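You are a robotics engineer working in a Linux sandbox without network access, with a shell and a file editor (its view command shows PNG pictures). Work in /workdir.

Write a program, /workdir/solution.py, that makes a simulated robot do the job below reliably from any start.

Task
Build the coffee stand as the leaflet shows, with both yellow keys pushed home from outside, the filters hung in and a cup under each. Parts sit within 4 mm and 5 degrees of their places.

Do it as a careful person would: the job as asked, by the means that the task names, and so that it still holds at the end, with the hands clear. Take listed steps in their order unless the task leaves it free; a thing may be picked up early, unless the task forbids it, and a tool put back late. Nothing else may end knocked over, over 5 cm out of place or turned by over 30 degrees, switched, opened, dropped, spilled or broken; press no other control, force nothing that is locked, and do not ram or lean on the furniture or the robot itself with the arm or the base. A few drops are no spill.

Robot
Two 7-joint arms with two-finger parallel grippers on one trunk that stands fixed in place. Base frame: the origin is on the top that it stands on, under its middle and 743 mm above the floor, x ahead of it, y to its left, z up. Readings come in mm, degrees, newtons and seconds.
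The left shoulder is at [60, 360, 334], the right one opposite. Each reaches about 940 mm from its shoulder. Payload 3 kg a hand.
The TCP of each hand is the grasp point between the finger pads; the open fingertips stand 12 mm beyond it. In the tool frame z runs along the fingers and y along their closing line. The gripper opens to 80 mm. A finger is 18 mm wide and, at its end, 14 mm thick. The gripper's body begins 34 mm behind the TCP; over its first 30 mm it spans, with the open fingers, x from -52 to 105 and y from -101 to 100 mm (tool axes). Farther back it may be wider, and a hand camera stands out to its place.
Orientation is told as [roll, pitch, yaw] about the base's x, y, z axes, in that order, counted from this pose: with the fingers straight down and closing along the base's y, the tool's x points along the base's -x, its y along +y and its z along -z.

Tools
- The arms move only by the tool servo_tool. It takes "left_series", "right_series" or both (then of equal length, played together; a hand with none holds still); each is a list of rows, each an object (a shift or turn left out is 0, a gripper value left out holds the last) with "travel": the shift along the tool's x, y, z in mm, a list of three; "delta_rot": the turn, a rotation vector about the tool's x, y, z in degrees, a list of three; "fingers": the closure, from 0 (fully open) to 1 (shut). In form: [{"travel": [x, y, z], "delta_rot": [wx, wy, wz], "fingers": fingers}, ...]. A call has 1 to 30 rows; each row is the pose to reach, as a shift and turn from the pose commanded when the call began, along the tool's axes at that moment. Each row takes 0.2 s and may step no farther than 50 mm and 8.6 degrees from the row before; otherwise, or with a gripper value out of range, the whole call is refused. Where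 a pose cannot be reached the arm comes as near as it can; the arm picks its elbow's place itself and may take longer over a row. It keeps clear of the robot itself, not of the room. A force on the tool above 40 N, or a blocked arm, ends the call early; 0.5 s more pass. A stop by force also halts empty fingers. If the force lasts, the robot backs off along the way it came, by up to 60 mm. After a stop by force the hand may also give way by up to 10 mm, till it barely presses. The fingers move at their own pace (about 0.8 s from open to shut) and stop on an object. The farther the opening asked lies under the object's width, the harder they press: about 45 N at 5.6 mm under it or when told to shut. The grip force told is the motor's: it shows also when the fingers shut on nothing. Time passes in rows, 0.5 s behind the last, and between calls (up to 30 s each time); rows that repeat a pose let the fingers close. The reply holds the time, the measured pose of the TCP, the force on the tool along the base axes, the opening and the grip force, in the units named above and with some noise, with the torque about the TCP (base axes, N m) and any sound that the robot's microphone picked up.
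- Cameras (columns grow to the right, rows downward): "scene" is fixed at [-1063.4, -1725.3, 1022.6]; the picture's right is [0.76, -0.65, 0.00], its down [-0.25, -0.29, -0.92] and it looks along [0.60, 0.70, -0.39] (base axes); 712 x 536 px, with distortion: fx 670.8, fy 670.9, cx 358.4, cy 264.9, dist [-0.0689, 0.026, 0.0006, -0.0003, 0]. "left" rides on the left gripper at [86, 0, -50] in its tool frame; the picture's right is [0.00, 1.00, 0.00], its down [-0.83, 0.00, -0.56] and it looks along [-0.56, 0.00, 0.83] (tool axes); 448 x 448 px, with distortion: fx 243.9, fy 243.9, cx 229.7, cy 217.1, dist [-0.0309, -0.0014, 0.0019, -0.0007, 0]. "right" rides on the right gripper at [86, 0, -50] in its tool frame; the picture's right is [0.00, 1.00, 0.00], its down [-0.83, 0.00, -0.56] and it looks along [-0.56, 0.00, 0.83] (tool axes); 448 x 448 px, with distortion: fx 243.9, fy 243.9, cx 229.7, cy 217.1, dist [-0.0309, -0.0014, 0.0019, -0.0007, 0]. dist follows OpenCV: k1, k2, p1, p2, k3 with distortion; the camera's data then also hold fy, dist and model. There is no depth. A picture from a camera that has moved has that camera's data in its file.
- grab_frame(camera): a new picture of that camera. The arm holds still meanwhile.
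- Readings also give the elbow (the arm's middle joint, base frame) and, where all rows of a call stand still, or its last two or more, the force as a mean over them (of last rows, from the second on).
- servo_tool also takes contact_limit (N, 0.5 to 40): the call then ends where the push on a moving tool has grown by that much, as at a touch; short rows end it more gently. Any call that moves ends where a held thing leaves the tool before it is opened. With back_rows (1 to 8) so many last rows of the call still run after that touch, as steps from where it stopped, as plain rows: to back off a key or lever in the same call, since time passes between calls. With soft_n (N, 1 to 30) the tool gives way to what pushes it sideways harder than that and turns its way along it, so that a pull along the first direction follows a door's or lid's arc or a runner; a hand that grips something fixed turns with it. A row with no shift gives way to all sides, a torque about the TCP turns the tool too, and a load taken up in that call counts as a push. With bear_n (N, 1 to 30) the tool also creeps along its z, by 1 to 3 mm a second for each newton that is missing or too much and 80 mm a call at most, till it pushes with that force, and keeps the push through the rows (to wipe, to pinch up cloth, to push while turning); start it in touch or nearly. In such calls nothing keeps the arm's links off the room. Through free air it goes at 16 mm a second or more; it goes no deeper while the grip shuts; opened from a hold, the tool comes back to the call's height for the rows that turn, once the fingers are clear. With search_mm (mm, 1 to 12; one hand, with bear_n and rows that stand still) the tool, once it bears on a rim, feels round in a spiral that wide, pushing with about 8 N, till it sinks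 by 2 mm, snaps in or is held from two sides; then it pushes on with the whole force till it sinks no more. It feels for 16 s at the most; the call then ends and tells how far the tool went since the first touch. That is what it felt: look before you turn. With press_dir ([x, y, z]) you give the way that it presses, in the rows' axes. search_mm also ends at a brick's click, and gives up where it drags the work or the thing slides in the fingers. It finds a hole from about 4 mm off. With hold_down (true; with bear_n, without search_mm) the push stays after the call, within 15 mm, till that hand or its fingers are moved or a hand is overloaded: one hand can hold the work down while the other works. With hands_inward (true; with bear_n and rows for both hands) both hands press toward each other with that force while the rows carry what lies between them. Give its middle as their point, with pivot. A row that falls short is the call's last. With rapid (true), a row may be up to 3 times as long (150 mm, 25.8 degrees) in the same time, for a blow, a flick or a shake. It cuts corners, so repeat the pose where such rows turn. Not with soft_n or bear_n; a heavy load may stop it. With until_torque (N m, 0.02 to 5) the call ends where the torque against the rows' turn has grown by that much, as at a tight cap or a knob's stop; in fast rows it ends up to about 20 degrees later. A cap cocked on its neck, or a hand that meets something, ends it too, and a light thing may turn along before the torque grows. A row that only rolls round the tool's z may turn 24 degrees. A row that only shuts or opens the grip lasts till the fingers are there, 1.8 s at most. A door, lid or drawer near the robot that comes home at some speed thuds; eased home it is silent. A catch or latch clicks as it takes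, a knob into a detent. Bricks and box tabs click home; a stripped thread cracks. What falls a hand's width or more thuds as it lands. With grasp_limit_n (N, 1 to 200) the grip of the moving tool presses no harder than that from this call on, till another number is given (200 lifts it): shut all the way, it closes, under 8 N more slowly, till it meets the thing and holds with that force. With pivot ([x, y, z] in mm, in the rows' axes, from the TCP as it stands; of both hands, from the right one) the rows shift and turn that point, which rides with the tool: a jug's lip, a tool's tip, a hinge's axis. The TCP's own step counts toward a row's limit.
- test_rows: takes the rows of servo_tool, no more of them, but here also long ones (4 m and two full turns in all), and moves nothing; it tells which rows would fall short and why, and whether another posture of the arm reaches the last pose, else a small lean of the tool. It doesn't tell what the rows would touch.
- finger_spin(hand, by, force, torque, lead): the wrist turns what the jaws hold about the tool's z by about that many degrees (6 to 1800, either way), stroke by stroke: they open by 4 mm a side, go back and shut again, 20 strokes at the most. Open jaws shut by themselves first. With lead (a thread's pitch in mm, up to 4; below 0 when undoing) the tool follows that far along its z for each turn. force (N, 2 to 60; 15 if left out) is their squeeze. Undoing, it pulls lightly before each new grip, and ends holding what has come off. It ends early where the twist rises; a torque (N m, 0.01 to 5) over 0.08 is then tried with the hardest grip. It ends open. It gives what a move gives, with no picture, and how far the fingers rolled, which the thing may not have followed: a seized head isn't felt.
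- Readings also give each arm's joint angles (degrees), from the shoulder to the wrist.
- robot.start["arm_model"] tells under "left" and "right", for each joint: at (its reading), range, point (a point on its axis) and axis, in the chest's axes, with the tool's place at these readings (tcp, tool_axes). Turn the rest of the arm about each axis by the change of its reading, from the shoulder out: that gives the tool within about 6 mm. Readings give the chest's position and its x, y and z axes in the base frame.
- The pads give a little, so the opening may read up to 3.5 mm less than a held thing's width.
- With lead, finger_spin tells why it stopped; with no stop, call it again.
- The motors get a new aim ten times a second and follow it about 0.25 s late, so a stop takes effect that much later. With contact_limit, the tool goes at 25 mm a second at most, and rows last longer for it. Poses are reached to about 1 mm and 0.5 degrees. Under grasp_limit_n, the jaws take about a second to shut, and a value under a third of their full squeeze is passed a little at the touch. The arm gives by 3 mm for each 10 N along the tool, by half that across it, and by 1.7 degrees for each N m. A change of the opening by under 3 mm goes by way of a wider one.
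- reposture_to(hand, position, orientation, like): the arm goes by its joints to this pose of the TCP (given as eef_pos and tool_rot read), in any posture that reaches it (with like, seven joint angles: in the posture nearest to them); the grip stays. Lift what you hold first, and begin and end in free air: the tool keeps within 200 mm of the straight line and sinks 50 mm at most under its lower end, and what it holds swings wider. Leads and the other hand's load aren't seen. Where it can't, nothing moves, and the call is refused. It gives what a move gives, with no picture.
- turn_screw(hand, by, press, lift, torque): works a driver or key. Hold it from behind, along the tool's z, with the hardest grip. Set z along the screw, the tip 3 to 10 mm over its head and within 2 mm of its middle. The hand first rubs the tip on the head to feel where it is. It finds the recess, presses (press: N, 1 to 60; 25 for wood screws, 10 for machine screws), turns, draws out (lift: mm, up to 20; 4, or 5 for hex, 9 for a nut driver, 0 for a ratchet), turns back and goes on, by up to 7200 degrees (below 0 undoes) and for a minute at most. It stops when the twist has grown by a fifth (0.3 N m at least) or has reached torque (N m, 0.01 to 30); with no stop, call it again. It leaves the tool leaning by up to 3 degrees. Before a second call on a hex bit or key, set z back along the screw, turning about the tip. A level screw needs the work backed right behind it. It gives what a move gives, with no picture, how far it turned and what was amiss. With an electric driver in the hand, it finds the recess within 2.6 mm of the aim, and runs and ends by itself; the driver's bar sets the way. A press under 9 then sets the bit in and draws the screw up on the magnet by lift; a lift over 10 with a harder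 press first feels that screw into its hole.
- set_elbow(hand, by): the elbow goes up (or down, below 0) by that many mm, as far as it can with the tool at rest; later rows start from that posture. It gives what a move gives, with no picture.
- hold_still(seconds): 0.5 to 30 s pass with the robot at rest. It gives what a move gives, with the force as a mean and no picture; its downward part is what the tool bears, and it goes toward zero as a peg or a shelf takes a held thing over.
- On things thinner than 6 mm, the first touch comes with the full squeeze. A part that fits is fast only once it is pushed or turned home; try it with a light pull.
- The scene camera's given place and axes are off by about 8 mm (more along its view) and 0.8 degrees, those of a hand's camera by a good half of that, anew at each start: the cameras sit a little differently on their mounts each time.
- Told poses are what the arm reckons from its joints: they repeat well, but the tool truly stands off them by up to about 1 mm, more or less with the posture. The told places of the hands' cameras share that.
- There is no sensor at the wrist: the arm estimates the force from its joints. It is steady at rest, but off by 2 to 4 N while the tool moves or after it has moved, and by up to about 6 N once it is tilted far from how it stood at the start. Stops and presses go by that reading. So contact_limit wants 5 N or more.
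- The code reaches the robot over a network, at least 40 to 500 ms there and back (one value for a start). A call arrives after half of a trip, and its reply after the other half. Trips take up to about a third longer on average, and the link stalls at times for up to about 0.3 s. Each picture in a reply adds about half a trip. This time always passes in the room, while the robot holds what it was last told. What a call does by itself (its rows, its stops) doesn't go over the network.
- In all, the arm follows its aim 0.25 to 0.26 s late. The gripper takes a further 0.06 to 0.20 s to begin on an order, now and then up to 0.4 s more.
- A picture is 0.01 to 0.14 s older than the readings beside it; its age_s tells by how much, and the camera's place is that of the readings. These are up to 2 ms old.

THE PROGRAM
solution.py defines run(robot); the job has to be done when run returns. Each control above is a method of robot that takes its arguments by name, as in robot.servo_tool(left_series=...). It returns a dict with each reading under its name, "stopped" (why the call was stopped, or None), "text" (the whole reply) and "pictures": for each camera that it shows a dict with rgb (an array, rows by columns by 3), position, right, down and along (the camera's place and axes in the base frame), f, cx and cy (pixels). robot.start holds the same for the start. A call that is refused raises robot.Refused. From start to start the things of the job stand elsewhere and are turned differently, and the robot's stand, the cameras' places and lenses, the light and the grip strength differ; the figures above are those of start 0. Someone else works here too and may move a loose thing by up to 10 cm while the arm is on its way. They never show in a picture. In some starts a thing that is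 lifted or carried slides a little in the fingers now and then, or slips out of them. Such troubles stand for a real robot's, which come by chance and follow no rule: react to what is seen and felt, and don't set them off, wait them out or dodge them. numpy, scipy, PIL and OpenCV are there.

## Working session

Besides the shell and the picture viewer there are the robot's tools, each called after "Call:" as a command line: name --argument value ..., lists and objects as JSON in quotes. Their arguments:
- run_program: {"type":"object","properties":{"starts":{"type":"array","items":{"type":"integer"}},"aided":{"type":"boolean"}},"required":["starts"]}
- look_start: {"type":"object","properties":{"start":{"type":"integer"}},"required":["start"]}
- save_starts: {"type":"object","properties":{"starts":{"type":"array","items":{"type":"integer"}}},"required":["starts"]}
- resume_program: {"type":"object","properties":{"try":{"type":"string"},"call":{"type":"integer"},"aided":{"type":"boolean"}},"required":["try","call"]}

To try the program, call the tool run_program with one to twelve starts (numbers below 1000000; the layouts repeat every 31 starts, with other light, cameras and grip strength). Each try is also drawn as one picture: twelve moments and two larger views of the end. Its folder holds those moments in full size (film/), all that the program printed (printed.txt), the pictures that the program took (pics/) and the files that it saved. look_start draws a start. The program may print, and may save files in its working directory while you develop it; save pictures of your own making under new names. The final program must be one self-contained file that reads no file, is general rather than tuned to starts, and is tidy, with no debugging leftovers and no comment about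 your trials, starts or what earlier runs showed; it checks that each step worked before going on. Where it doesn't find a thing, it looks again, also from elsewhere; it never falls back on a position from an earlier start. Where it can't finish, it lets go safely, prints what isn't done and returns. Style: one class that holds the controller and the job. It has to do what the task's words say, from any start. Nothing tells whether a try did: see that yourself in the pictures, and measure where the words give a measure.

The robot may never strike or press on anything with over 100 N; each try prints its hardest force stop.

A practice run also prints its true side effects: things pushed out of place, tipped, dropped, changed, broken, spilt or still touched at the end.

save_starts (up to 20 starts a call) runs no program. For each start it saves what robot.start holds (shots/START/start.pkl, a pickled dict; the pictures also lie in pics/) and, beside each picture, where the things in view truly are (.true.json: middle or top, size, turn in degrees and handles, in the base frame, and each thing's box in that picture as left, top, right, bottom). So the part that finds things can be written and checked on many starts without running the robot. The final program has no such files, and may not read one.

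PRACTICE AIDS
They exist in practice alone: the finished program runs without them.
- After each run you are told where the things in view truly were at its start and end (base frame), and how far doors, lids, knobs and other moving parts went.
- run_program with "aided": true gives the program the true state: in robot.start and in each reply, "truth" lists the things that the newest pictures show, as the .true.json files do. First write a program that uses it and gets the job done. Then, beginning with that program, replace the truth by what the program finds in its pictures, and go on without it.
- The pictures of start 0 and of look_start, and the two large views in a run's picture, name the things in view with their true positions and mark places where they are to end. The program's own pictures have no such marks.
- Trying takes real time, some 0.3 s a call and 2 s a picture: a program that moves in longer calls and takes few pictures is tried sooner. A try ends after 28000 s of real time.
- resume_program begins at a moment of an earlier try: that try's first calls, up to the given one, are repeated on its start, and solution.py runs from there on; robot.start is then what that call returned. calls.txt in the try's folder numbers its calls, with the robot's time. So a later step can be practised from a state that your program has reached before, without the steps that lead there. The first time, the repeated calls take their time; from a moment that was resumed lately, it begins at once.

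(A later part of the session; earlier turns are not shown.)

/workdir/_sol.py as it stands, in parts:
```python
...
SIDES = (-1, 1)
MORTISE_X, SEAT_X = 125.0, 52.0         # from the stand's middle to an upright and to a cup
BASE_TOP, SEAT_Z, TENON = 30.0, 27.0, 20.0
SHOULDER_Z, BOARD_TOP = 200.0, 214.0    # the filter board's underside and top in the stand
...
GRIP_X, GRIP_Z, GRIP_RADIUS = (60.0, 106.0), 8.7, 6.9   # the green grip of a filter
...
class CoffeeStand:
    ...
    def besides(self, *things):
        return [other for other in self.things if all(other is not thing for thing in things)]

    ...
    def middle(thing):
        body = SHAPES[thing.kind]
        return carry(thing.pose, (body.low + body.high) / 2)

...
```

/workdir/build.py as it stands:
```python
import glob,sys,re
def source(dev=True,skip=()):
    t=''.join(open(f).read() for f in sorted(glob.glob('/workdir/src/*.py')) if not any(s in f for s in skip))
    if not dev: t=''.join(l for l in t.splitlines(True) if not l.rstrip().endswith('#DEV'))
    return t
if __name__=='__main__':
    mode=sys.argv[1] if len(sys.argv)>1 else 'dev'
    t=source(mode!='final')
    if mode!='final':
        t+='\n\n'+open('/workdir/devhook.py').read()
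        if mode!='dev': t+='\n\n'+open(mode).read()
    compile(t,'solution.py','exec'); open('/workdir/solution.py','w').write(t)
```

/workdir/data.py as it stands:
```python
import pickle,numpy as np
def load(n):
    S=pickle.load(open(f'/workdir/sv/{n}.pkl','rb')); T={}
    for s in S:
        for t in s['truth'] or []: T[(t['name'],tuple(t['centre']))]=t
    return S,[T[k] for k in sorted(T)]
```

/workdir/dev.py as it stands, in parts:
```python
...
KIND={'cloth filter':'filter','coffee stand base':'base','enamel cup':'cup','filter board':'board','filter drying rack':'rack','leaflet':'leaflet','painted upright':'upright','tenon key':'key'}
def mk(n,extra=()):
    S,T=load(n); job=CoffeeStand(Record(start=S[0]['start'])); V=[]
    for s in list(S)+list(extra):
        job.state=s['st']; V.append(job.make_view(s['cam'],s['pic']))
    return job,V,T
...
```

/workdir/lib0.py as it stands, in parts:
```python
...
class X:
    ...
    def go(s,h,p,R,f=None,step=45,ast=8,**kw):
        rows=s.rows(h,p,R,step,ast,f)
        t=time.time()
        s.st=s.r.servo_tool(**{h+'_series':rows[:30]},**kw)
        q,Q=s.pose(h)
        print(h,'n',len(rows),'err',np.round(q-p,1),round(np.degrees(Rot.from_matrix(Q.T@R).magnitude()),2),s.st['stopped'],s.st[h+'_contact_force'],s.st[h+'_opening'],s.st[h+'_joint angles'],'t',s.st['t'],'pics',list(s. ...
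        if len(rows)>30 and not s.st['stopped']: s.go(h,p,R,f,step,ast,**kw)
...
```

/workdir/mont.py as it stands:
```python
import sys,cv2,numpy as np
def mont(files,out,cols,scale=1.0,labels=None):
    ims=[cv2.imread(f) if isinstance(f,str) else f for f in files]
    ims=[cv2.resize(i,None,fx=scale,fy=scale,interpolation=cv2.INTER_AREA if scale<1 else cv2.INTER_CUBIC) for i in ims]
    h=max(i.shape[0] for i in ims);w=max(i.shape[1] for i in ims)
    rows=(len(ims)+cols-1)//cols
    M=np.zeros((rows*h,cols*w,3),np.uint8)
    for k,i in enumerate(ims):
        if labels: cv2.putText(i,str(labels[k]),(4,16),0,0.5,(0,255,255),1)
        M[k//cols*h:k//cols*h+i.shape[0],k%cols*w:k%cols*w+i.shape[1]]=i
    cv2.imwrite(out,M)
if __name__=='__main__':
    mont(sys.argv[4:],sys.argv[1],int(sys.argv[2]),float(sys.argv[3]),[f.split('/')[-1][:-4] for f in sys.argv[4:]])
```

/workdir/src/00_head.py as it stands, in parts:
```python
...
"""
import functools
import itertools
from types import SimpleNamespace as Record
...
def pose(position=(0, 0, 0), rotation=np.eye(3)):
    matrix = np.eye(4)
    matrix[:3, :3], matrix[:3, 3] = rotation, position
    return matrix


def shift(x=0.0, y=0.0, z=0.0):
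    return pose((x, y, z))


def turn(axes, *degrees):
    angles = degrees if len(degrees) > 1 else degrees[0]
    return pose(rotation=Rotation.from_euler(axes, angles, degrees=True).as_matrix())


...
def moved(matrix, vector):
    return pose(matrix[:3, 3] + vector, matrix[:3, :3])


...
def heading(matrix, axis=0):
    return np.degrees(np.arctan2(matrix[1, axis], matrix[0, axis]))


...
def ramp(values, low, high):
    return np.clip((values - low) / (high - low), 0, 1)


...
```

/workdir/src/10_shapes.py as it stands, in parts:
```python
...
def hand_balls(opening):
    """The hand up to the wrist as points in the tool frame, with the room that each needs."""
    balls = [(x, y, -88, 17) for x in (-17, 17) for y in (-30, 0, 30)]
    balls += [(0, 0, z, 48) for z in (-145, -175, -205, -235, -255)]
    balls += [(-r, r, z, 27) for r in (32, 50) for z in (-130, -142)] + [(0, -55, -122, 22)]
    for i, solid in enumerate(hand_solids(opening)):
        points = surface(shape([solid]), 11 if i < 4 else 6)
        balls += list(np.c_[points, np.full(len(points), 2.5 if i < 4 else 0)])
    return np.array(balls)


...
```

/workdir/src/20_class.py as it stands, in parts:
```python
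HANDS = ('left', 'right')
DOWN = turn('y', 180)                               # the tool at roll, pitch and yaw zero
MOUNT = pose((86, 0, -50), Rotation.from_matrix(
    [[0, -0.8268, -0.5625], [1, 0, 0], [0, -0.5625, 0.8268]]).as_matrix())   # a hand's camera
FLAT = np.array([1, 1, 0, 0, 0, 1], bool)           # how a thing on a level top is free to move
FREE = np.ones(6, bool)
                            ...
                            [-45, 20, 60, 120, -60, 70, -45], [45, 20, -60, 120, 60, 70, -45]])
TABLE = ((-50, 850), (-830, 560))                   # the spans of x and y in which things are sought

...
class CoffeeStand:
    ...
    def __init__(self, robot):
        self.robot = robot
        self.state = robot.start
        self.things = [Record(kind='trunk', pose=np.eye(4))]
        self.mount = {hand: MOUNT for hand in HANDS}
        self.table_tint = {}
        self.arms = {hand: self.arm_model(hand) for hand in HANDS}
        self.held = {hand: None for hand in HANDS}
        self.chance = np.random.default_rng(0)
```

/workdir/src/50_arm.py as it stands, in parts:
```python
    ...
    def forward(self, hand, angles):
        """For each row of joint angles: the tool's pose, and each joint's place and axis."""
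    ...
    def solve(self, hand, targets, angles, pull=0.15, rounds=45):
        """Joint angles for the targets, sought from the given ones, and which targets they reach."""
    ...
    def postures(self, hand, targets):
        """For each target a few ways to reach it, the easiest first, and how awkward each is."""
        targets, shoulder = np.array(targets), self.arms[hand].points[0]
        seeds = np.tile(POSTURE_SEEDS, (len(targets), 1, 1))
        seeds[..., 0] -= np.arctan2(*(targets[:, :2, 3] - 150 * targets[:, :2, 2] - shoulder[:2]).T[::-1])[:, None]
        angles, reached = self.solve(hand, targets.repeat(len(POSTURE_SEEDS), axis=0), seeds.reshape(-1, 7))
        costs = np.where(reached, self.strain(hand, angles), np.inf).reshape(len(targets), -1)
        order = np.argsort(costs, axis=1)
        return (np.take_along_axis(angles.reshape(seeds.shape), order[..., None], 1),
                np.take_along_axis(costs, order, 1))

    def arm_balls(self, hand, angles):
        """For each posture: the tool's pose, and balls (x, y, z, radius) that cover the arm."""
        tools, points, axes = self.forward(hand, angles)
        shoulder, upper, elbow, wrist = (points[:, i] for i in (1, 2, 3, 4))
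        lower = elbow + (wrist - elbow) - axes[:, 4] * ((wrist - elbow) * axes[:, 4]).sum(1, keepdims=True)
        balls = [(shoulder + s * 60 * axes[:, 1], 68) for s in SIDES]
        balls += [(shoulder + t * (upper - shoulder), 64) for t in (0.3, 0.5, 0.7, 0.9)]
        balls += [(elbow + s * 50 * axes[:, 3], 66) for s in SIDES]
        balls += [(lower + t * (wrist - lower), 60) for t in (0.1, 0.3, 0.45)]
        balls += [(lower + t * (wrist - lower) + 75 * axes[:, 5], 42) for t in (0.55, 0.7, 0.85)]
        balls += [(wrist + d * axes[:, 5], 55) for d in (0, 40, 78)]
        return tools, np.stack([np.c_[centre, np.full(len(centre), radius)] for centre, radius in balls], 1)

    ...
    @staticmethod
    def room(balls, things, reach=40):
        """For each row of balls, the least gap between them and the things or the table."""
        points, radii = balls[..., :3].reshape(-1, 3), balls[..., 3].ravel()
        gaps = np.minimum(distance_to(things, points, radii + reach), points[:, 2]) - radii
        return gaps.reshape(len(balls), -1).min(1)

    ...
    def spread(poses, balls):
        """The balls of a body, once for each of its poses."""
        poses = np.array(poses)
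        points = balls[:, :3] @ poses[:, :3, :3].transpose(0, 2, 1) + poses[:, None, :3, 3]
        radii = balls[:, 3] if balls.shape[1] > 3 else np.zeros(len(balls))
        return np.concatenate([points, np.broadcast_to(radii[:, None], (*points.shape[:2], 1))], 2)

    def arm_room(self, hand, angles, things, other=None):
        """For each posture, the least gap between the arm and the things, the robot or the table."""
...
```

View /workdir/v/a.png

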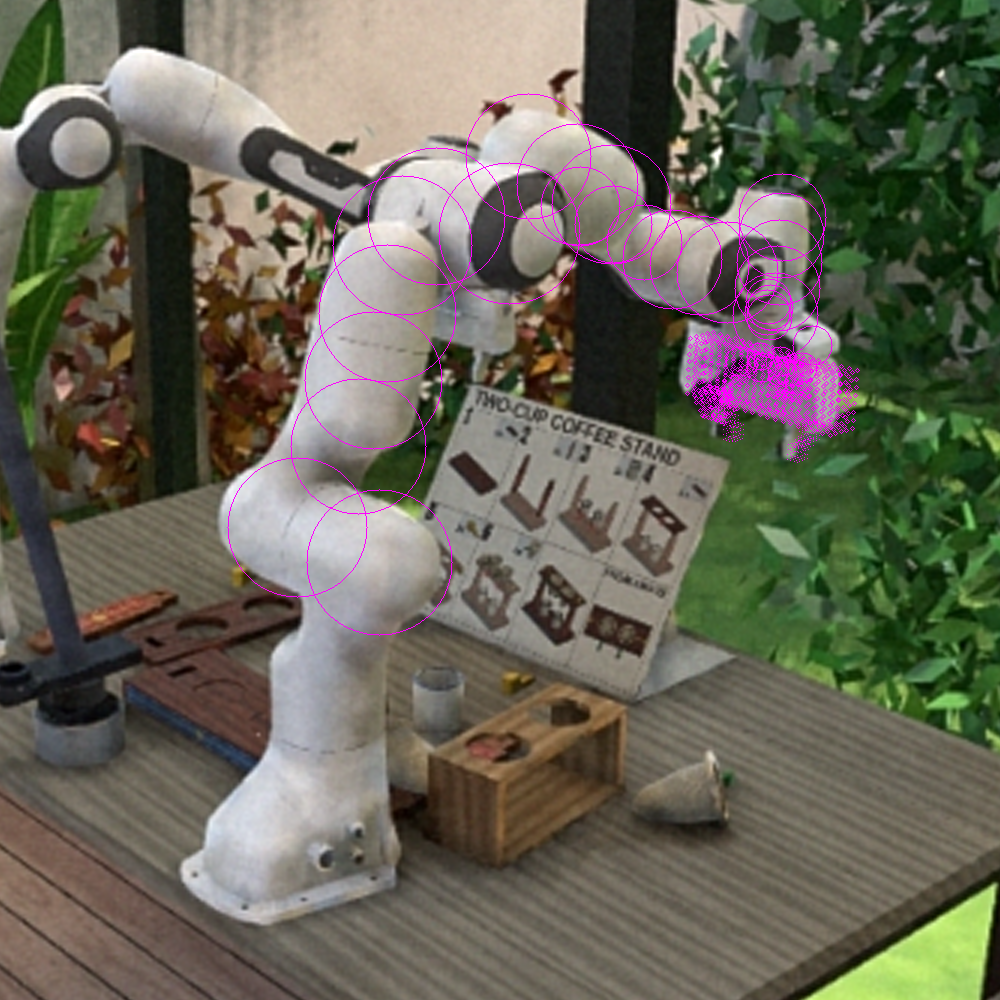

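```bash
cd /workdir && sed -i 's/for d in (0, 40, 78)\]/for d in (-20, 30, 78)]/' src/50_arm.py && cat > src/15_grasps.py <<'E'
# --------------------------------------------------------------------------------- grasps

def grasp(frame, width, cost, opening=None):
    """A way to hold a thing: the tool's pose in the thing's frame, and the width between the pads."""
    return Record(pose=frame, width=width, cost=cost, opening=opening or min(width + 24, 80))


def from_above(x, tilts, floor=0.0, yaws=(0, 180)):
    """Tool poses that close across x with the fingertips just over the floor, leaning along x."""
    for tilt, yaw in itertools.product(tilts, yaws):
        height = floor + 1.8 + 12 * np.cos(np.radians(tilt)) + 9 * np.sin(np.radians(abs(tilt)))
        yield shift(x, 0, height) @ turn('y', tilt) @ turn('z', yaw) @ DOWN, tilt, yaw


def upright_grasps():
    """A lean toward the head, with the camera toward the foot, shows the tenon best."""
    return [grasp(frame, 50 if x < 190 else 32, abs(x - 85) / 60 + abs(tilt - 32) / 60 + 0.6 * (yaw > 0))
            for x in (32, 55, 85, 110, 140, 178, 204, 219)
            for frame, tilt, yaw in from_above(x, (-45, -35, -20, 0, 12, 24, 34, 45), floor=-7)]


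def board_grasps():
    """The fingers go into the two holes and take the bridge between them."""
    return [grasp(turn('z', 90) @ frame, 38, abs(tilt) / 40, 60) for frame, tilt, _ in from_above(0, (0, -12, 12, -24, 24))]


def cup_grasps():
    around = [grasp(turn('z', yaw) @ shift(z=42) @ turn('y', tilt) @ DOWN, 55.5, abs(tilt) / 40)
              for yaw in range(0, 360, 10) for tilt in (0, -15, 15, -30, 30)]
    by_wall = [grasp(turn('z', yaw) @ shift(0, 26.5 * side, 50) @ DOWN, 3, 1.5, 24)
               for yaw in range(0, 360, 15) for side in SIDES]
    return around + by_wall


def key_grasps():
    return [grasp(frame, 16, abs(tilt) / 40) for frame, tilt, _ in from_above(-12, (0, -15, 15, -30, 30, -45))]


def filter_grasps():
    return [grasp(shift(x, 0, GRIP_Z) @ turn('x', roll) @ turn('y', tilt) @ turn('z', yaw) @ DOWN @ shift(z=-3.5),
                  13.5, abs(tilt) / 60 + abs(x - 78) / 40, 36)
            for x in (78, 94) for roll in range(-120, 121, 12) for tilt in (-20, 0, 20, 40) for yaw in (0, 180)]


GRASPS = dict(upright=upright_grasps(), board=board_grasps(), cup=cup_grasps(), key=key_grasps(),
              filter=filter_grasps())


E
cat > src/60_plan.py <<'E'

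    # ------------------------------------------------------------------- planning a move

    def hand_room(self, tools, opening, things):
        """The room that the hand has at each pose; a coarse look first spares most of the work."""
        balls = hand_balls(opening)
        rooms = self.room(self.spread(tools, balls[::9]), things, 15)
        close = np.flatnonzero(rooms > 0)
        if len(close):
            rooms[close] = self.room(self.spread(np.array(tools)[close], balls), things, 15)
        return rooms

    def stroke_room(self, tools, ways, opening, things):
        """The hand's least room on the straight ways that lead to the poses from the given offsets."""
        tools, rooms = np.array(tools), np.full(len(tools), 15.0)
        for share in (0, 0.15, 0.35, 0.65, 1):
            alive = np.flatnonzero(rooms > 0)
            if len(alive):
                poses = tools[alive]
                poses[:, :3, 3] += share * np.broadcast_to(ways, (len(tools), 3))[alive]
                rooms[alive] = np.minimum(rooms[alive], self.hand_room(poses, opening, things))
        return rooms

    def open_grasps(self, thing, things):
        """The grasps that the hand can come in to, each with a cost for how tight it is."""
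        found, others = [], [t for t in things if t is not thing]
        grasps = [g for g in GRASPS[thing.kind] if (thing.pose @ g.pose)[2, 2] < -0.55]
        for opening, group in itertools.groupby(sorted(grasps, key=lambda g: g.opening), lambda g: g.opening):
            group = list(group)
            tools = np.array([thing.pose @ g.pose for g in group])
            back = -HOVER * tools[:, :3, 2]
            own = self.stroke_room(tools, back, opening, [thing])
            rooms = np.minimum(self.stroke_room(tools, back, opening, others),
                               self.stroke_room(tools, (0, 0, HOVER), opening, others))
            raised = self.hand_room([shift(z=20) @ t for t in tools], opening,
                                    [Record(kind=t.kind, pose=shift(z=20) @ t.pose) for t in others])
            found += [(g, g.cost + 1.5 * ramp(spare, 12, 1)) for g, room, mine, spare in zip(group, rooms, own, raised)
                      if min(room, mine) > 0.5 and spare > 1.5]
        return sorted(found, key=lambda pair: pair[1])

    def stroke(self, hand, angles, tools, things):
        """The postures at a row of tool poses, going on from one posture, or None if that is awkward."""
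        tools = np.array(tools)
        found, reached = self.solve(hand, tools, np.tile(angles, (len(tools), 1)), pull=0, rounds=12)
        low, high = self.arms[hand].limits
        if (reached.all() and np.abs(found - angles).max() < 0.9 and np.minimum(found - low, high - found).min() > 0.12
                and self.arm_room(hand, found, things, self.parked[HANDS[hand == 'left']]).min() > 4):
            return found
        return None

    def plans(self, thing, goals, things=None):
        """Yields ways to take a thing up and set it down at one of the goals, the best first.

        A goal has a `pose` for the thing, a `cost`, and the `way` to that pose as offsets from it.
        """
        things = self.things if things is None else things
        others = [t for t in things if t is not thing]
        grasps = self.open_grasps(thing, things)
        grasps = grasps[:30] + grasps[30::max(len(grasps) // 30, 1)]
        if not grasps:
            return
        picks = {hand: self.postures(hand, [thing.pose @ g.pose for g, _ in grasps]) for hand in HANDS}
        pairs = []
        for goal, (i, (g, cost)) in itertools.product(goals, enumerate(grasps)):
            tool = goal.pose @ g.pose
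            if tool[2, 2] < 0.3 and min(picks[hand][1][i, 0] for hand in HANDS) < np.inf:
                pairs.append((cost + goal.cost + 0.5 * (1 + tool[2, 2]), i, goal, tool))
        pairs = sorted(pairs, key=lambda pair: pair[0])[:500]
        rooms = np.array([self.room(self.spread([tool], hand_balls(grasps[i][0].opening)[::9]), others, 15)[0]
                          for _, i, _, tool in pairs])
        pairs = [pair for pair, room in zip(pairs, rooms) if room > 0.5][:200]
        if not pairs:
            return
        places = {hand: self.postures(hand, [pair[3] for pair in pairs]) for hand in HANDS}
        options = [(cost + picks[hand][1][i, 0] + places[hand][1][k, 0] + self.failures[hand, thing.kind], hand, k)
                   for hand in HANDS for k, (cost, i, _, _) in enumerate(pairs)]
        for cost, hand, k in sorted(options)[:80]:
            _, i, goal, tool = pairs[k]
            g = grasps[i][0]
            if cost == np.inf:
                return
            ways = [*goal.way, -HOVER * tool[:3, 2]]
            if self.stroke_room([tool] * len(ways), ways, g.opening, others).min() < 0.5:
                continue
            start = thing.pose @ g.pose
            strokes = ([start @ shift(z=-HOVER), start, shift(z=HOVER) @ start], [moved(tool, w) for w in ways] + [tool])
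            taking, setting = (next((found for q, c in zip(table[hand][0][row], table[hand][1][row]) if c < np.inf
                                     and (found := self.stroke(hand, q, tools, others)) is not None), None)
                               for table, row, tools in zip((picks, places), (i, k), strokes))
            if taking is not None and setting is not None:
                yield Record(hand=hand, thing=thing, grasp=g, goal=goal, cost=cost, taking=taking[0], setting=setting[0])

    def stand(self):
        """The base's pose, turned so that its y axis points to the front, where the handles go."""
        base = self.all('base')[0].pose
        return base if base[:3, 1] @ self.front > 0 else base @ turn('z', 180)

    def all(self, kind):
        return [thing for thing in self.things if thing.kind == kind]

    def seats(self, kind, side):
        """Where a thing of a kind may sit in the stand, on one side of its middle."""
        up, out = np.array([0, 0, 1.0]), side * self.stand()[:3, 0]
        if kind == 'upright':
            places = [shift(side * MORTISE_X, 0, BASE_TOP - TENON) @ turn('yz', -90, yaw) for yaw in (0, 180)]
            way = [70 * up, (TENON + 12) * up]
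        elif kind == 'board':
            places, way = [shift(z=SHOULDER_Z) @ turn('z', yaw) for yaw in (0, 180)], [85 * up, 50 * up]
        elif kind == 'key':
            places = [turn('z', 90 - 90 * side) @ shift(MORTISE_X + 7, 0, BOARD_TOP) @ turn('z', 180)]
            way = [42 * out + 50 * up, 42 * out]
        else:
            places = [shift(side * SEAT_X, 0, SEAT_Z if kind == 'cup' else BOARD_TOP) @ turn('z', 90)]
            way = [70 * up, 15 * up] if kind == 'cup' else [135 * up, 95 * up]
        return [Record(pose=self.stand() @ place, place=place, way=way, cost=0.0, side=side) for place in places]
E
python3 - <<'E'
s=open('/workdir/src/20_class.py').read()
s=s.replace("""TABLE = (""","""HOVER = 90.0                                        # from this far the hand comes in to a grasp
TABLE = (""",1)
s=s.replace("""        self.chance =""","""        self.parked = {hand: np.radians([-45 * side, -25, 0, 125, 0, 75, -20]) for hand, side in zip(HANDS, (1, -1))}
        self.failures = collections.Counter()
        self.front = np.array([-1.0, -0.01, 0])
        self.chance =""",1)
open('/workdir/src/20_class.py','w').write(s)
s=open('/workdir/src/00_head.py').read()
s=s.replace("import functools\n","import collections\nimport functools\n")
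open('/workdir/src/00_head.py','w').write(s)
E
cat >> dev.py <<'E'
def world(n):
    job,V,T=mk(n); th,job.mount,job.table_tint=pickle.load(open(f'sv/w{n}.pkl','rb'))
    job.things=[t for t in th if t.kind!='filter']+pickle.load(open('sv/filters.pkl','rb'))[n]
    for u in job.all('upright'):
        if abs(heading(u.pose))>90: u.pose=u.pose@shift(228)@turn('z',180)
        t=min([t for t in T if KIND[t['name']]=='upright'],key=lambda t:np.linalg.norm(job.middle(u)-t['centre'])); u.pose=moved(u.pose,t['centre']-job.middle(u))
    return job,V,T
def desc(p):
    if p is None: return 'NONE'
    a=p.thing.pose@p.grasp.pose; b=p.goal.pose@p.grasp.pose
    return '%s%.1f x%d t%d/%d'%(p.hand[0],p.cost,p.grasp.pose[0,3],np.degrees(np.arccos(-a[2,2])),np.degrees(np.arccos(-b[2,2])))
E
cat > t11.py <<'E'
from dev import *
for n in [int(a) for a in sys.argv[1:]]:
    job,V,T=world(n); t0=time.time(); o=[]
    if n==0: print([job.forward(h,job.parked[h])[0][0][:3,3] for h in HANDS])
    fs=job.all('filter'); job.things=job.besides(*fs)
    for kind in ('upright','cup','board','key','filter'):
        sides=[-1,1] if kind!='board' else [1]
        if kind=='filter': job.things+=fs
        for t in sorted(job.all(kind),key=lambda t:-t.pose[1,3]):
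            goals=[g for s in sides for g in job.seats(kind,s)]
            p=next(job.plans(t,goals),None); d=desc(p)
            if kind=='filter':
                job.front=-job.front; d+=' or '+desc(next(job.plans(t,[g for s in sides for g in job.seats(kind,s)]),None)); job.front=-job.front
            if p is None: d+='(%d)'%len(job.open_grasps(t,job.things))
            o.append(kind[0].upper()+':'+d); g=p.goal if p else goals[0]; t.pose=g.pose; sides.remove(g.side)
    print(n,'%ds'%(time.time()-t0),' | '.join(o),flush=True)
E
cat > par.sh <<'E'
export OMP_NUM_THREADS=1 OPENBLAS_NUM_THREADS=1; (python3 $1 $(seq 0 15) > v/o1.txt 2>&1 & sleep 2; python3 $1 $(seq 16 30) > v/o2.txt 2>&1; wait); cat v/o1.txt v/o2.txt
E
bash par.sh t11.py
```

```text
Traceback (most recent call last):
  File "/workdir/t11.py", line 1, in <module>
    from dev import *
  File "/workdir/dev.py", line 3, in <module>
    import _sol
  File "/workdir/_sol.py", line 386, in <module>
    GRASPS = dict(upright=upright_grasps(), board=board_grasps(), cup=cup_grasps(), key=key_grasps(),
                          ~~~~~~~~~~~~~~^^
  File "/workdir/_sol.py", line 360, in upright_grasps
    for frame, tilt, yaw in from_above(x, (-45, -35, -20, 0, 12, 24, 34, 45), floor=-7)]
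                            ~~~~~~~~~~^^^^^^^^^^^^^^^^^^^^^^^^^^^^^^^^^^^^^^^^^^^^^^^^^
  File "/workdir/_sol.py", line 353, in from_above
    yield shift(x, 0, height) @ turn('y', tilt) @ turn('z', yaw) @ DOWN, tilt, yaw
                                                                   ^^^^
NameError: name 'DOWN' is not defined
Traceback (most recent call last):
  File "/workdir/t11.py", line 1, in <module>
    from dev import *
  File "/workdir/dev.py", line 3, in <module>
    import _sol
  File "/workdir/_sol.py", line 386, in <module>
    GRASPS = dict(upright=upright_grasps(), board=board_grasps(), cup=cup_grasps(), key=key_grasps(),
                          ~~~~~~~~~~~~~~^^
  File "/workdir/_sol.py", line 360, in upright_grasps
    for frame, tilt, yaw in from_above(x, (-45, -35, -20, 0, 12, 24, 34, 45), floor=-7)]
                            ~~~~~~~~~~^^^^^^^^^^^^^^^^^^^^^^^^^^^^^^^^^^^^^^^^^^^^^^^^^
  File "/workdir/_sol.py", line 353, in from_above
    yield shift(x, 0, height) @ turn('y', tilt) @ turn('z', yaw) @ DOWN, tilt, yaw
                                                                   ^^^^
NameError: name 'DOWN' is not defined
```

```bash
cd /workdir && python3 - <<'E'
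s=open('src/20_class.py').read()
s=s.replace("DOWN = turn('y', 180)                               # the tool at roll, pitch and yaw zero\n","")
open('src/20_class.py','w').write(s)
s=open('src/15_grasps.py').read()
s=s.replace("def grasp(frame","DOWN = turn('y', 180)       # the tool at roll, pitch and yaw zero\n\n\ndef grasp(frame",1)
open('src/15_grasps.py','w').write(s)
s=open('src/50_arm.py').read()
s=s.replace("def room(balls, things, reach=40):","def room(balls, things, reach=40, floor=0):").replace("points[:, 2]) - radii","points[:, 2] - floor) - radii")
open('src/50_arm.py','w').write(s)
s=open('src/60_plan.py').read()
s=s.replace("def hand_room(self, tools, opening, things):","def hand_room(self, tools, opening, things, floor=0):").replace("balls[::9]), things, 15)\n        close","balls[::9]), things, 15, floor)\n        close").replace("balls), things, 15)\n        return rooms","balls), things, 15, floor)\n        return rooms")
s=s.replace("""            raised = self.hand_room([shift(z=20) @ t for t in tools], opening,
                                    [Record(kind=t.kind, pose=shift(z=20) @ t.pose) for t in others])
""","""            raised = self.hand_room(tools, opening, others, floor=-20)
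""")
open('src/60_plan.py','w').write(s)
E
bash par.sh t11.py
```

```text
[array([370.61, 670.76, 471.37]), array([370.49, -49.21, 471.34])]
0 13s U:NONE(50) | U:NONE(0) | C:r2.2 x0 t30/30 | C:NONE(168) | B:NONE(10) | K:NONE(11) | K:NONE(8) | F:NONE or NONE(0) | F:NONE or NONE(3)
1 16s U:NONE(81) | U:NONE(57) | C:NONE(178) | C:NONE(176) | B:NONE(10) | K:NONE(8) | K:NONE(7) | F:NONE or NONE(3) | F:NONE or r2.1 x79 t55/40(61)
2 12s U:NONE(77) | U:NONE(0) | C:NONE(173) | C:NONE(168) | B:NONE(8) | K:NONE(0) | K:NONE(11) | F:NONE or NONE(2) | F:NONE or NONE(0)
3 13s U:NONE(69) | U:NONE(1) | C:NONE(160) | C:NONE(162) | B:NONE(10) | K:NONE(8) | K:NONE(0) | F:NONE or NONE(2) | F:NONE or NONE(3)
4 12s U:NONE(81) | U:NONE(0) | C:NONE(140) | C:NONE(168) | B:NONE(9) | K:NONE(0) | K:NONE(4) | F:NONE or NONE(7) | F:NONE or NONE(3)
5 10s U:NONE(77) | U:NONE(0) | C:r2.4 x0 t30/30 | C:r2.5 x0 t29/30 | B:NONE(9) | K:NONE(2) | K:NONE(7) | F:NONE or NONE(0) | F:NONE or NONE(0)
6 9s U:NONE(36) | U:NONE(0) | C:r1.0 x0 t0/0 | C:r2.9 x0 t29/30 | B:NONE(7) | K:NONE(6) | K:NONE(0) | F:NONE or NONE(0) | F:NONE or NONE(2)
7 16s U:NONE(70) | U:NONE(34) | C:NONE(164) | C:NONE(171) | B:NONE(10) | K:NONE(5) | K:NONE(11) | F:NONE or r1.4 x79 t35/84(19) | F:NONE or NONE(0)
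8 10s U:NONE(57) | U:NONE(33) | C:l0.4 x0 t0/0 | C:NONE(114) | B:NONE(10) | K:NONE(3) | K:NONE(0) | F:NONE or NONE(0) | F:NONE or NONE(0)
9 9s U:NONE(77) | U:NONE(1) | C:r1.1 x0 t0/0 | C:r2.7 x0 t30/29 | B:NONE(8) | K:NONE(3) | K:NONE(11) | F:NONE or NONE(3) | F:NONE or NONE(2)
10 10s U:NONE(53) | U:NONE(0) | C:r0.7 x0 t0/0 | C:r1.2 x0 t29/30 | B:NONE(10) | K:NONE(0) | K:NONE(7) | F:NONE or NONE(0) | F:NONE or r1.7 x78 t37/36(28)
11 9s U:NONE(72) | U:NONE(0) | C:r2.5 x0 t30/29 | C:r2.4 x0 t30/30 | B:NONE(8) | K:NONE(0) | K:NONE(0) | F:NONE or NONE(3) | F:NONE or NONE(0)
12 9s U:NONE(78) | U:NONE(2) | C:r0.7 x0 t0/0 | C:r1.2 x0 t30/30 | B:NONE(10) | K:NONE(6) | K:NONE(6) | F:NONE or NONE(0) | F:NONE or NONE(2)
13 9s U:NONE(61) | U:NONE(0) | C:r1.3 x0 t0/0 | C:r2.9 x0 t30/30 | B:NONE(10) | K:NONE(6) | K:NONE(0) | F:NONE or NONE(1) | F:NONE or NONE(3)
14 10s U:NONE(46) | U:NONE(1) | C:NONE(116) | C:r1.6 x0 t30/30 | B:NONE(8) | K:NONE(0) | K:NONE(7) | F:NONE or NONE(2) | F:NONE or NONE(0)
15 11s U:NONE(79) | U:NONE(23) | C:r1.8 x0 t30/30 | C:NONE(163) | B:NONE(8) | K:NONE(7) | K:NONE(6) | F:NONE or NONE(0) | F:NONE or NONE(3)
16 11s U:NONE(76) | U:NONE(5) | C:r0.5 x0 t0/0 | C:NONE(142) | B:NONE(8) | K:NONE(4) | K:NONE(0) | F:NONE or NONE(0) | F:NONE or NONE(0)
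17 12s U:NONE(69) | U:NONE(24) | C:l0.6 x0 t0/0 | C:r0.5 x0 t0/0 | B:NONE(10) | K:NONE(11) | K:NONE(2) | F:r1.8 x79 t23/23 or r0.3 x78 t36/36 | F:NONE or NONE(3)
18 10s U:NONE(47) | U:NONE(0) | C:l0.4 x0 t0/0 | C:r2.4 x0 t30/30 | B:NONE(10) | K:NONE(8) | K:NONE(0) | F:NONE or NONE(10) | F:r0.8 x76 t21/23 or NONE
19 10s U:NONE(57) | U:NONE(0) | C:r0.8 x0 t0/0 | C:NONE(156) | B:NONE(10) | K:NONE(7) | K:NONE(7) | F:NONE or NONE(0) | F:NONE or NONE(1)
20 10s U:NONE(76) | U:NONE(0) | C:r4.3 x0 t30/30 | C:NONE(179) | B:NONE(10) | K:NONE(0) | K:NONE(0) | F:NONE or NONE(0) | F:NONE or NONE(0)
21 13s U:NONE(78) | U:NONE(12) | C:r1.7 x0 t29/29 | C:NONE(143) | B:NONE(7) | K:NONE(5) | K:NONE(11) | F:NONE or NONE(27) | F:NONE or NONE(0)
22 13s U:NONE(70) | U:NONE(6) | C:NONE(178) | C:NONE(146) | B:NONE(10) | K:NONE(0) | K:NONE(2) | F:NONE or NONE(1) | F:NONE or r1.5 x78 t48/48(45)
23 11s U:NONE(69) | U:NONE(0) | C:l0.4 x0 t0/0 | C:r1.9 x0 t30/30 | B:NONE(10) | K:NONE(8) | K:NONE(4) | F:r2.7 x92 t30/30 or r0.4 x78 t36/36 | F:NONE or r0.9 x79 t51/51(113)
24 10s U:NONE(77) | U:NONE(1) | C:r0.8 x0 t0/0 | C:NONE(172) | B:NONE(6) | K:NONE(5) | K:NONE(0) | F:NONE or NONE(3) | F:NONE or NONE(2)
25 7s U:NONE(47) | U:NONE(3) | C:r0.3 x0 t0/0 | C:r0.7 x0 t15/15 | B:NONE(6) | K:NONE(0) | K:NONE(7) | F:NONE or NONE(3) | F:NONE or NONE(0)
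26 15s U:NONE(81) | U:NONE(46) | C:NONE(162) | C:r2.3 x0 t15/15 | B:NONE(10) | K:NONE(7) | K:NONE(6) | F:NONE or r1.9 x80 t40/39(72) | F:NONE or r0.6 x78 t35/36(122)
27 9s U:NONE(67) | U:NONE(0) | C:r1.2 x0 t0/0 | C:r1.4 x0 t29/29 | B:NONE(10) | K:NONE(6) | K:NONE(0) | F:NONE or NONE(0) | F:NONE or NONE(2)
/workdir/dev.py:71: RuntimeWarning: invalid value encountered in arccos
  return '%s%.1f x%d t%d/%d'%(p.hand[0],p.cost,p.grasp.pose[0,3],np.degrees(np.arccos(-a[2,2])),np.degrees(np.arccos(-b[2,2])))
Traceback (most recent call last):
  File "/workdir/t11.py", line 11, in <module>
    p=next(job.plans(t,goals),None); d=desc(p)
                                       ~~~~^^^
  File "/workdir/dev.py", line 71, in desc
    return '%s%.1f x%d t%d/%d'%(p.hand[0],p.cost,p.grasp.pose[0,3],np.degrees(np.arccos(-a[2,2])),np.degrees(np.arccos(-b[2,2])))
           ~~~~~~~~~~~~~~~~~~~^~~~~~~~~~~~~~~~~~~~~~~~~~~~~~~~~~~~~~~~~~~~~~~~~~~~~~~~~~~~~~~~~~~~~~~~~~~~~~~~~~~~~~~~~~~~~~~~~~~
ValueError: cannot convert float NaN to integer
```

```bash
cd /workdir && python3 - <<'E'
from dev import *
S,T=load(0); st=S[0]['start']
m=st['arm_model']['right']
for k in ('at','range','axis'): print(k,np.array(m[k]).round(2).tolist())
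E
```

```text
at [0.3, 16.28, -0.33, 101.26, 0.1, 62.45, -0.07]
range [[-164.0, 164.0], [-99.0, 99.0], [-164.0, 164.0], [6.0, 174.0], [-164.0, 164.0], [-33.0, 179.0], [-209.0, 119.0]]
axis [[0.0, 0.0, 1.0], [-0.01, 1.0, 0.0], [0.28, 0.0, 0.96], [0.0, 1.0, -0.0], [0.89, -0.0, -0.46], [0.0, 1.0, 0.0], [0.0, 0.0, -1.0]]
```

```bash
cd /workdir && python3 - <<'E'
s=open('src/20_class.py').read()
s=s.replace("""        self.parked = {hand: np.radians([-45 * side, -25, 0, 125, 0, 75, -20]) for hand, side in zip(HANDS, (1, -1))}
""","")
s=s.replace("EASE = ","PARKED = np.radians([-55, -28, 0, 128, 0, 80, -20])  # an arm that waits, turned outward\nEASE = ",1)
open('src/20_class.py','w').write(s)
s=open('src/50_arm.py').read()
s=s.replace("""        seeds[..., 0] -= np.arctan2(*(targets[:, :2, 3] - 150 * targets[:, :2, 2] - shoulder[:2]).T[::-1])[:, None]
""","""        x, y, _ = (targets[:, :3, 3] - 150 * targets[:, :3, 2] - shoulder).T
        seeds[..., 0] += self.arms[hand].axes[0, 2] * np.arctan2(y, x)[:, None]
""")
open('src/50_arm.py','w').write(s)
s=open('src/60_plan.py').read()
s=s.replace("self.parked[HANDS[hand == 'left']]","PARKED")
s=s.replace("GRASPS[thing.kind] if","GRASPS[thing.kind](thing.pose[2, :3]) if")
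open('src/60_plan.py','w').write(s)
s=open('src/10_shapes.py').read()
s=s.replace("balls += [(-r, r, z, 27) for r in (32, 50) for z in (-130, -142)] + [(0, -55, -122, 22)]","balls += [(-r, s * r, z, 27) for r in (32, 50) for z in (-130, -142) for s in SIDES]\n    balls += [(0, s * 55, -122, 22) for s in SIDES]")
open('src/10_shapes.py','w').write(s)
s=open('src/15_grasps.py').read()
a=s.index("def key_grasps")
s=s[:a]+'''def key_grasps(up):
    """By the head, or end to end where the key only has to be moved."""
    grasps = [grasp(frame, 16, abs(tilt) / 40) for frame, tilt, _ in from_above(-12, (0, -15, 15, -30, 30, -45))]
    return grasps + [grasp(shift(7) @ turn('z', 90) @ frame, 54, 1 + abs(tilt) / 40, 74)
                     for frame, tilt, _ in from_above(0, (0, -20, 20, -35, 35))]


def filter_grasps(up):
    """By the green grip, from all sides that aren't far from `up`."""
    upmost = np.degrees(np.arctan2(-up[1], up[2]))
    return [grasp(shift(x, 0, GRIP_Z) @ turn('x', upmost + roll) @ turn('y', tilt) @ turn('z', yaw) @ DOWN @ shift(z=-depth),
                  13.5, abs(tilt) / 60 + abs(x - 76) / 40 + depth / 8, 30)
            for x in (76, 92) for roll in (0, -7, 7, -14, 14, -22, 22, -32, 32, -45, 45) for depth in (3, 6.5)
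            for tilt in (-35, -20, -10, 0, 10, 20, 35) for yaw in (0, 180)]


GRASPS = dict(upright=upright_grasps, board=board_grasps, cup=cup_grasps, key=key_grasps, filter=filter_grasps)


'''
s=s.replace("def upright_grasps()","def upright_grasps(up)").replace("def board_grasps()","def board_grasps(up)").replace("def cup_grasps()","def cup_grasps(up)")
open('src/15_grasps.py','w').write(s)
s=open('dev.py').read()
s=s.replace("np.arccos(-a[2,2])","np.arccos(min(1,-a[2,2]))").replace("np.arccos(-b[2,2])","np.arccos(min(1,-b[2,2]))")
open('dev.py','w').write(s)
E
sed -i 's/job.parked\[h\]/PARKED/' t11.py; bash par.sh t11.py
```

```text
[array([292.19, 691.79, 459.39]), array([ 292.17, -691.51,  459.37])]
0 7s U:r2.8 x178 t24/66 | U:NONE(0) | C:l0.6 x0 t0/0 | C:l1.5 x0 t29/30 | B:l0.8 x0 t12/12 | K:r0.5 x-12 t0/0 | K:NONE(8) | F:NONE or NONE(0) | F:NONE or r1.2 x76 t30/71(46)
1 9s U:r1.1 x85 t23/66 | U:NONE(57) | C:l1.4 x0 t30/30 | C:l2.2 x-18 t0/0 | B:l0.4 x0 t0/0 | K:l0.3 x-12 t0/0 | K:NONE(7) | F:NONE or r1.2 x76 t30/72(36) | F:NONE or r1.2 x77 t55/37(118)
2 8s U:r1.1 x85 t23/65 | U:NONE(0) | C:l1.4 x0 t0/0 | C:NONE(168) | B:l0.6 x0 t0/0 | K:NONE(3) | K:l0.6 x-12 t0/0 | F:NONE or r2.2 x77 t32/71(22) | F:NONE or NONE(1)
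3 8s U:r1.8 x85 t12/77 | U:NONE(1) | C:l0.6 x0 t0/0 | C:l1.3 x0 t30/29 | B:l0.8 x0 t0/0 | K:r0.4 x-12 t0/0 | K:NONE(3) | F:NONE or NONE(31) | F:NONE or NONE(30)
4 9s U:r1.1 x85 t23/65 | U:NONE(0) | C:l0.8 x0 t15/14 | C:l1.2 x0 t0/0 | B:l0.7 x0 t12/11 | K:NONE(2) | K:r1.2 x-12 t0/0 | F:NONE or r1.6 x75 t30/21(55) | F:NONE or r1.2 x76 t32/71(45)
5 7s U:r1.6 x110 t24/65 | U:NONE(0) | C:l1.2 x0 t29/30 | C:l0.5 x0 t0/0 | B:l0.7 x0 t0/0 | K:NONE(7) | K:l0.8 x-12 t15/15 | F:NONE or NONE(0) | F:NONE or NONE(10)
6 7s U:r2.4 x140 t12/78 | U:NONE(0) | C:l0.4 x0 t0/0 | C:r1.1 x0 t0/0 | B:r1.5 x0 t12/12 | K:NONE(9) | K:NONE(4) | F:NONE or NONE(0) | F:NONE or NONE(18)
7 16s U:r1.1 x85 t23/66 | U:r4.5 x204 t0/90 | C:l1.3 x0 t30/30 | C:l2.3 x-22 t0/0 | B:l0.4 x0 t0/0 | K:l0.9 x-12 t0/0 | K:NONE(17) | F:NONE or r2.2 x76 t26/78(154) | F:NONE or NONE(0)
8 6s U:r2.1 x140 t24/66 | U:l3.2 x204 t24/66 | C:l0.4 x0 t0/0 | C:l0.5 x0 t0/0 | B:l0.8 x0 t12/12 | K:l0.7 x-12 t14/15 | K:NONE(3) | F:NONE or NONE(0) | F:NONE or NONE(0)
9 7s U:r1.6 x110 t24/65 | U:NONE(1) | C:l0.6 x0 t0/0 | C:r1.0 x0 t0/0 | B:l0.8 x0 t12/12 | K:NONE(4) | K:l0.6 x-12 t0/0 | F:r1.4 x76 t31/71 or r2.5 x78 t41/72 | F:NONE or r1.8 x77 t31/71(18)
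10 13s U:r2.8 x178 t23/66 | U:NONE(0) | C:l0.6 x0 t0/0 | C:l1.2 x0 t30/30 | B:l1.1 x0 t12/12 | K:NONE(4) | K:NONE(10) | F:NONE or NONE(0) | F:NONE or r2.0 x76 t45/44(129)
11 7s U:r1.2 x85 t24/65 | U:NONE(1) | C:l0.6 x0 t0/0 | C:r1.7 x0 t29/29 | B:l0.4 x0 t0/0 | K:NONE(3) | K:NONE(3) | F:r1.5 x76 t30/71 or r2.0 x76 t30/71 | F:NONE or NONE(0)
12 7s U:l1.5 x110 t24/66 | U:NONE(3) | C:l0.5 x0 t0/0 | C:l2.6 x0 t30/30 | B:l0.5 x0 t0/0 | K:l0.6 x-12 t0/0 | K:NONE(5) | F:NONE or NONE(0) | F:NONE or NONE(16)
13 11s U:r2.2 x140 t23/65 | U:NONE(0) | C:l0.4 x0 t0/0 | C:l1.7 x0 t30/30 | B:l0.7 x0 t0/0 | K:r0.3 x-12 t0/0 | K:NONE(4) | F:NONE or NONE(14) | F:NONE or r1.3 x76 t30/72(62)
14 7s U:r2.1 x85 t24/65 | U:NONE(1) | C:l0.5 x0 t0/0 | C:l1.4 x0 t30/30 | B:l0.5 x0 t0/0 | K:NONE(0) | K:l0.5 x-12 t0/0 | F:NONE or r2.3 x77 t32/71(21) | F:NONE or NONE(0)
15 10s U:r1.9 x85 t12/77 | U:r3.4 x219 t23/66 | C:l0.6 x0 t0/0 | C:NONE(163) | B:l0.4 x0 t0/0 | K:l0.3 x-12 t0/0 | K:NONE(13) | F:NONE or NONE(4) | F:NONE or r1.2 x76 t30/71(45)
16 8s U:l1.4 x110 t24/65 | U:r3.8 x204 t24/65 | C:l0.4 x0 t0/0 | C:r0.6 x0 t0/0 | B:l0.7 x0 t0/0 | K:r0.8 x-12 t15/14 | K:NONE(2) | F:NONE or NONE(0) | F:NONE or NONE(0)
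17 12s U:r2.1 x110 t23/65 | U:l2.8 x178 t24/65 | C:r0.5 x0 t0/0 | C:l0.5 x0 t0/0 | B:r0.7 x0 t0/0 | K:r0.6 x-12 t15/15 | K:NONE(5) | F:l1.8 x74 t34/35 or r0.7 x76 t32/31 | F:NONE or NONE(36)
18 17s U:r2.8 x178 t24/65 | U:NONE(0) | C:l0.5 x0 t0/0 | C:l1.2 x0 t30/30 | B:l0.9 x0 t12/12 | K:r0.3 x-12 t0/0 | K:NONE(4) | F:NONE or NONE(73) | F:r1.1 x74 t21/22 or l1.4 x74 t21/22
19 7s U:r2.2 x140 t23/65 | U:NONE(0) | C:l0.4 x0 t0/0 | C:l1.4 x0 t29/30 | B:l0.7 x0 t0/0 | K:r0.7 x-12 t15/15 | K:NONE(12) | F:NONE or NONE(0) | F:NONE or r1.9 x78 t40/72(26)
20 7s U:r1.1 x85 t23/65 | U:NONE(0) | C:l0.5 x0 t0/0 | C:l1.4 x0 t30/30 | B:l0.3 x0 t0/0 | K:NONE(3) | K:NONE(0) | F:NONE or NONE(0) | F:NONE or NONE(0)
21 11s U:r1.1 x85 t24/65 | U:r4.1 x219 t23/65 | C:l0.6 x0 t0/0 | C:NONE(139) | B:l0.4 x0 t0/0 | K:r0.6 x-12 t15/15 | K:NONE(17) | F:r3.2 x92 t12/74 or NONE | F:NONE or NONE(0)
22 12s U:r1.1 x85 t23/66 | U:NONE(13) | C:l1.4 x0 t0/0 | C:l1.9 x0 t29/30 | B:l0.3 x0 t0/0 | K:NONE(4) | K:NONE(8) | F:NONE or NONE(22) | F:NONE or r1.7 x76 t45/44(150)
23 15s U:r1.7 x85 t24/65 | U:NONE(0) | C:l0.5 x0 t0/0 | C:l1.3 x0 t29/29 | B:r0.7 x0 t12/12 | K:l0.3 x-12 t0/0 | K:r1.8 x-12 t15/15 | F:r2.7 x75 t16/16 or r0.7 x76 t32/31 | F:NONE or r2.1 x94 t48/48(462)
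24 7s U:r2.0 x110 t24/65 | U:NONE(1) | C:l0.5 x0 t0/0 | C:r0.9 x0 t0/0 | B:r1.0 x0 t12/12 | K:NONE(6) | K:NONE(4) | F:NONE or r1.5 x76 t30/71(30) | F:NONE or NONE(16)
25 7s U:r2.9 x178 t23/65 | U:NONE(3) | C:r0.5 x0 t0/0 | C:l0.6 x0 t0/0 | B:r0.9 x0 t12/12 | K:NONE(3) | K:r0.6 x-12 t15/15 | F:r1.3 x76 t30/71 or r1.6 x76 t30/71 | F:NONE or NONE(0)
26 20s U:r1.8 x110 t24/65 | U:NONE(42) | C:l0.5 x0 t0/0 | C:l1.4 x0 t30/30 | B:l0.4 x0 t0/0 | K:l0.4 x-12 t0/0 | K:NONE(6) | F:NONE or r3.5 x93 t38/37(323) | F:NONE or r1.0 x76 t32/32(515)
27 8s U:r2.3 x140 t23/65 | U:NONE(0) | C:l0.8 x0 t0/0 | C:r1.4 x0 t0/0 | B:l0.8 x0 t12/12 | K:l0.7 x-12 t15/15 | K:NONE(5) | F:NONE or NONE(0) | F:NONE or NONE(25)
28 8s U:r2.9 x178 t23/65 | U:NONE(1) | C:l0.4 x0 t0/0 | C:r0.5 x0 t0/0 | B:NONE(6) | K:NONE(2) | K:l1.0 x-12 t14/14 | F:NONE or NONE(0) | F:NONE or r1.3 x76 t30/72(46)
29 17s U:r1.2 x85 t23/65 | U:NONE(0) | C:l0.8 x0 t0/0 | C:r2.9 x0 t15/15 | B:l0.3 x0 t0/0 | K:NONE(1) | K:NONE(3) | F:r3.3 x90 t23/24 or r0.7 x76 t22/22 | F:NONE or r1.7 x76 t45/36(371)
30 17s U:r1.1 x85 t23/65 | U:NONE(34) | C:l1.0 x0 t0/0 | C:NONE(176) | B:l1.0 x0 t12/12 | K:NONE(5) | K:r1.0 x-12 t0/0 | F:NONE or r1.7 x77 t34/35(380) | F:NONE or r1.1 x77 t37/36(507)
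```

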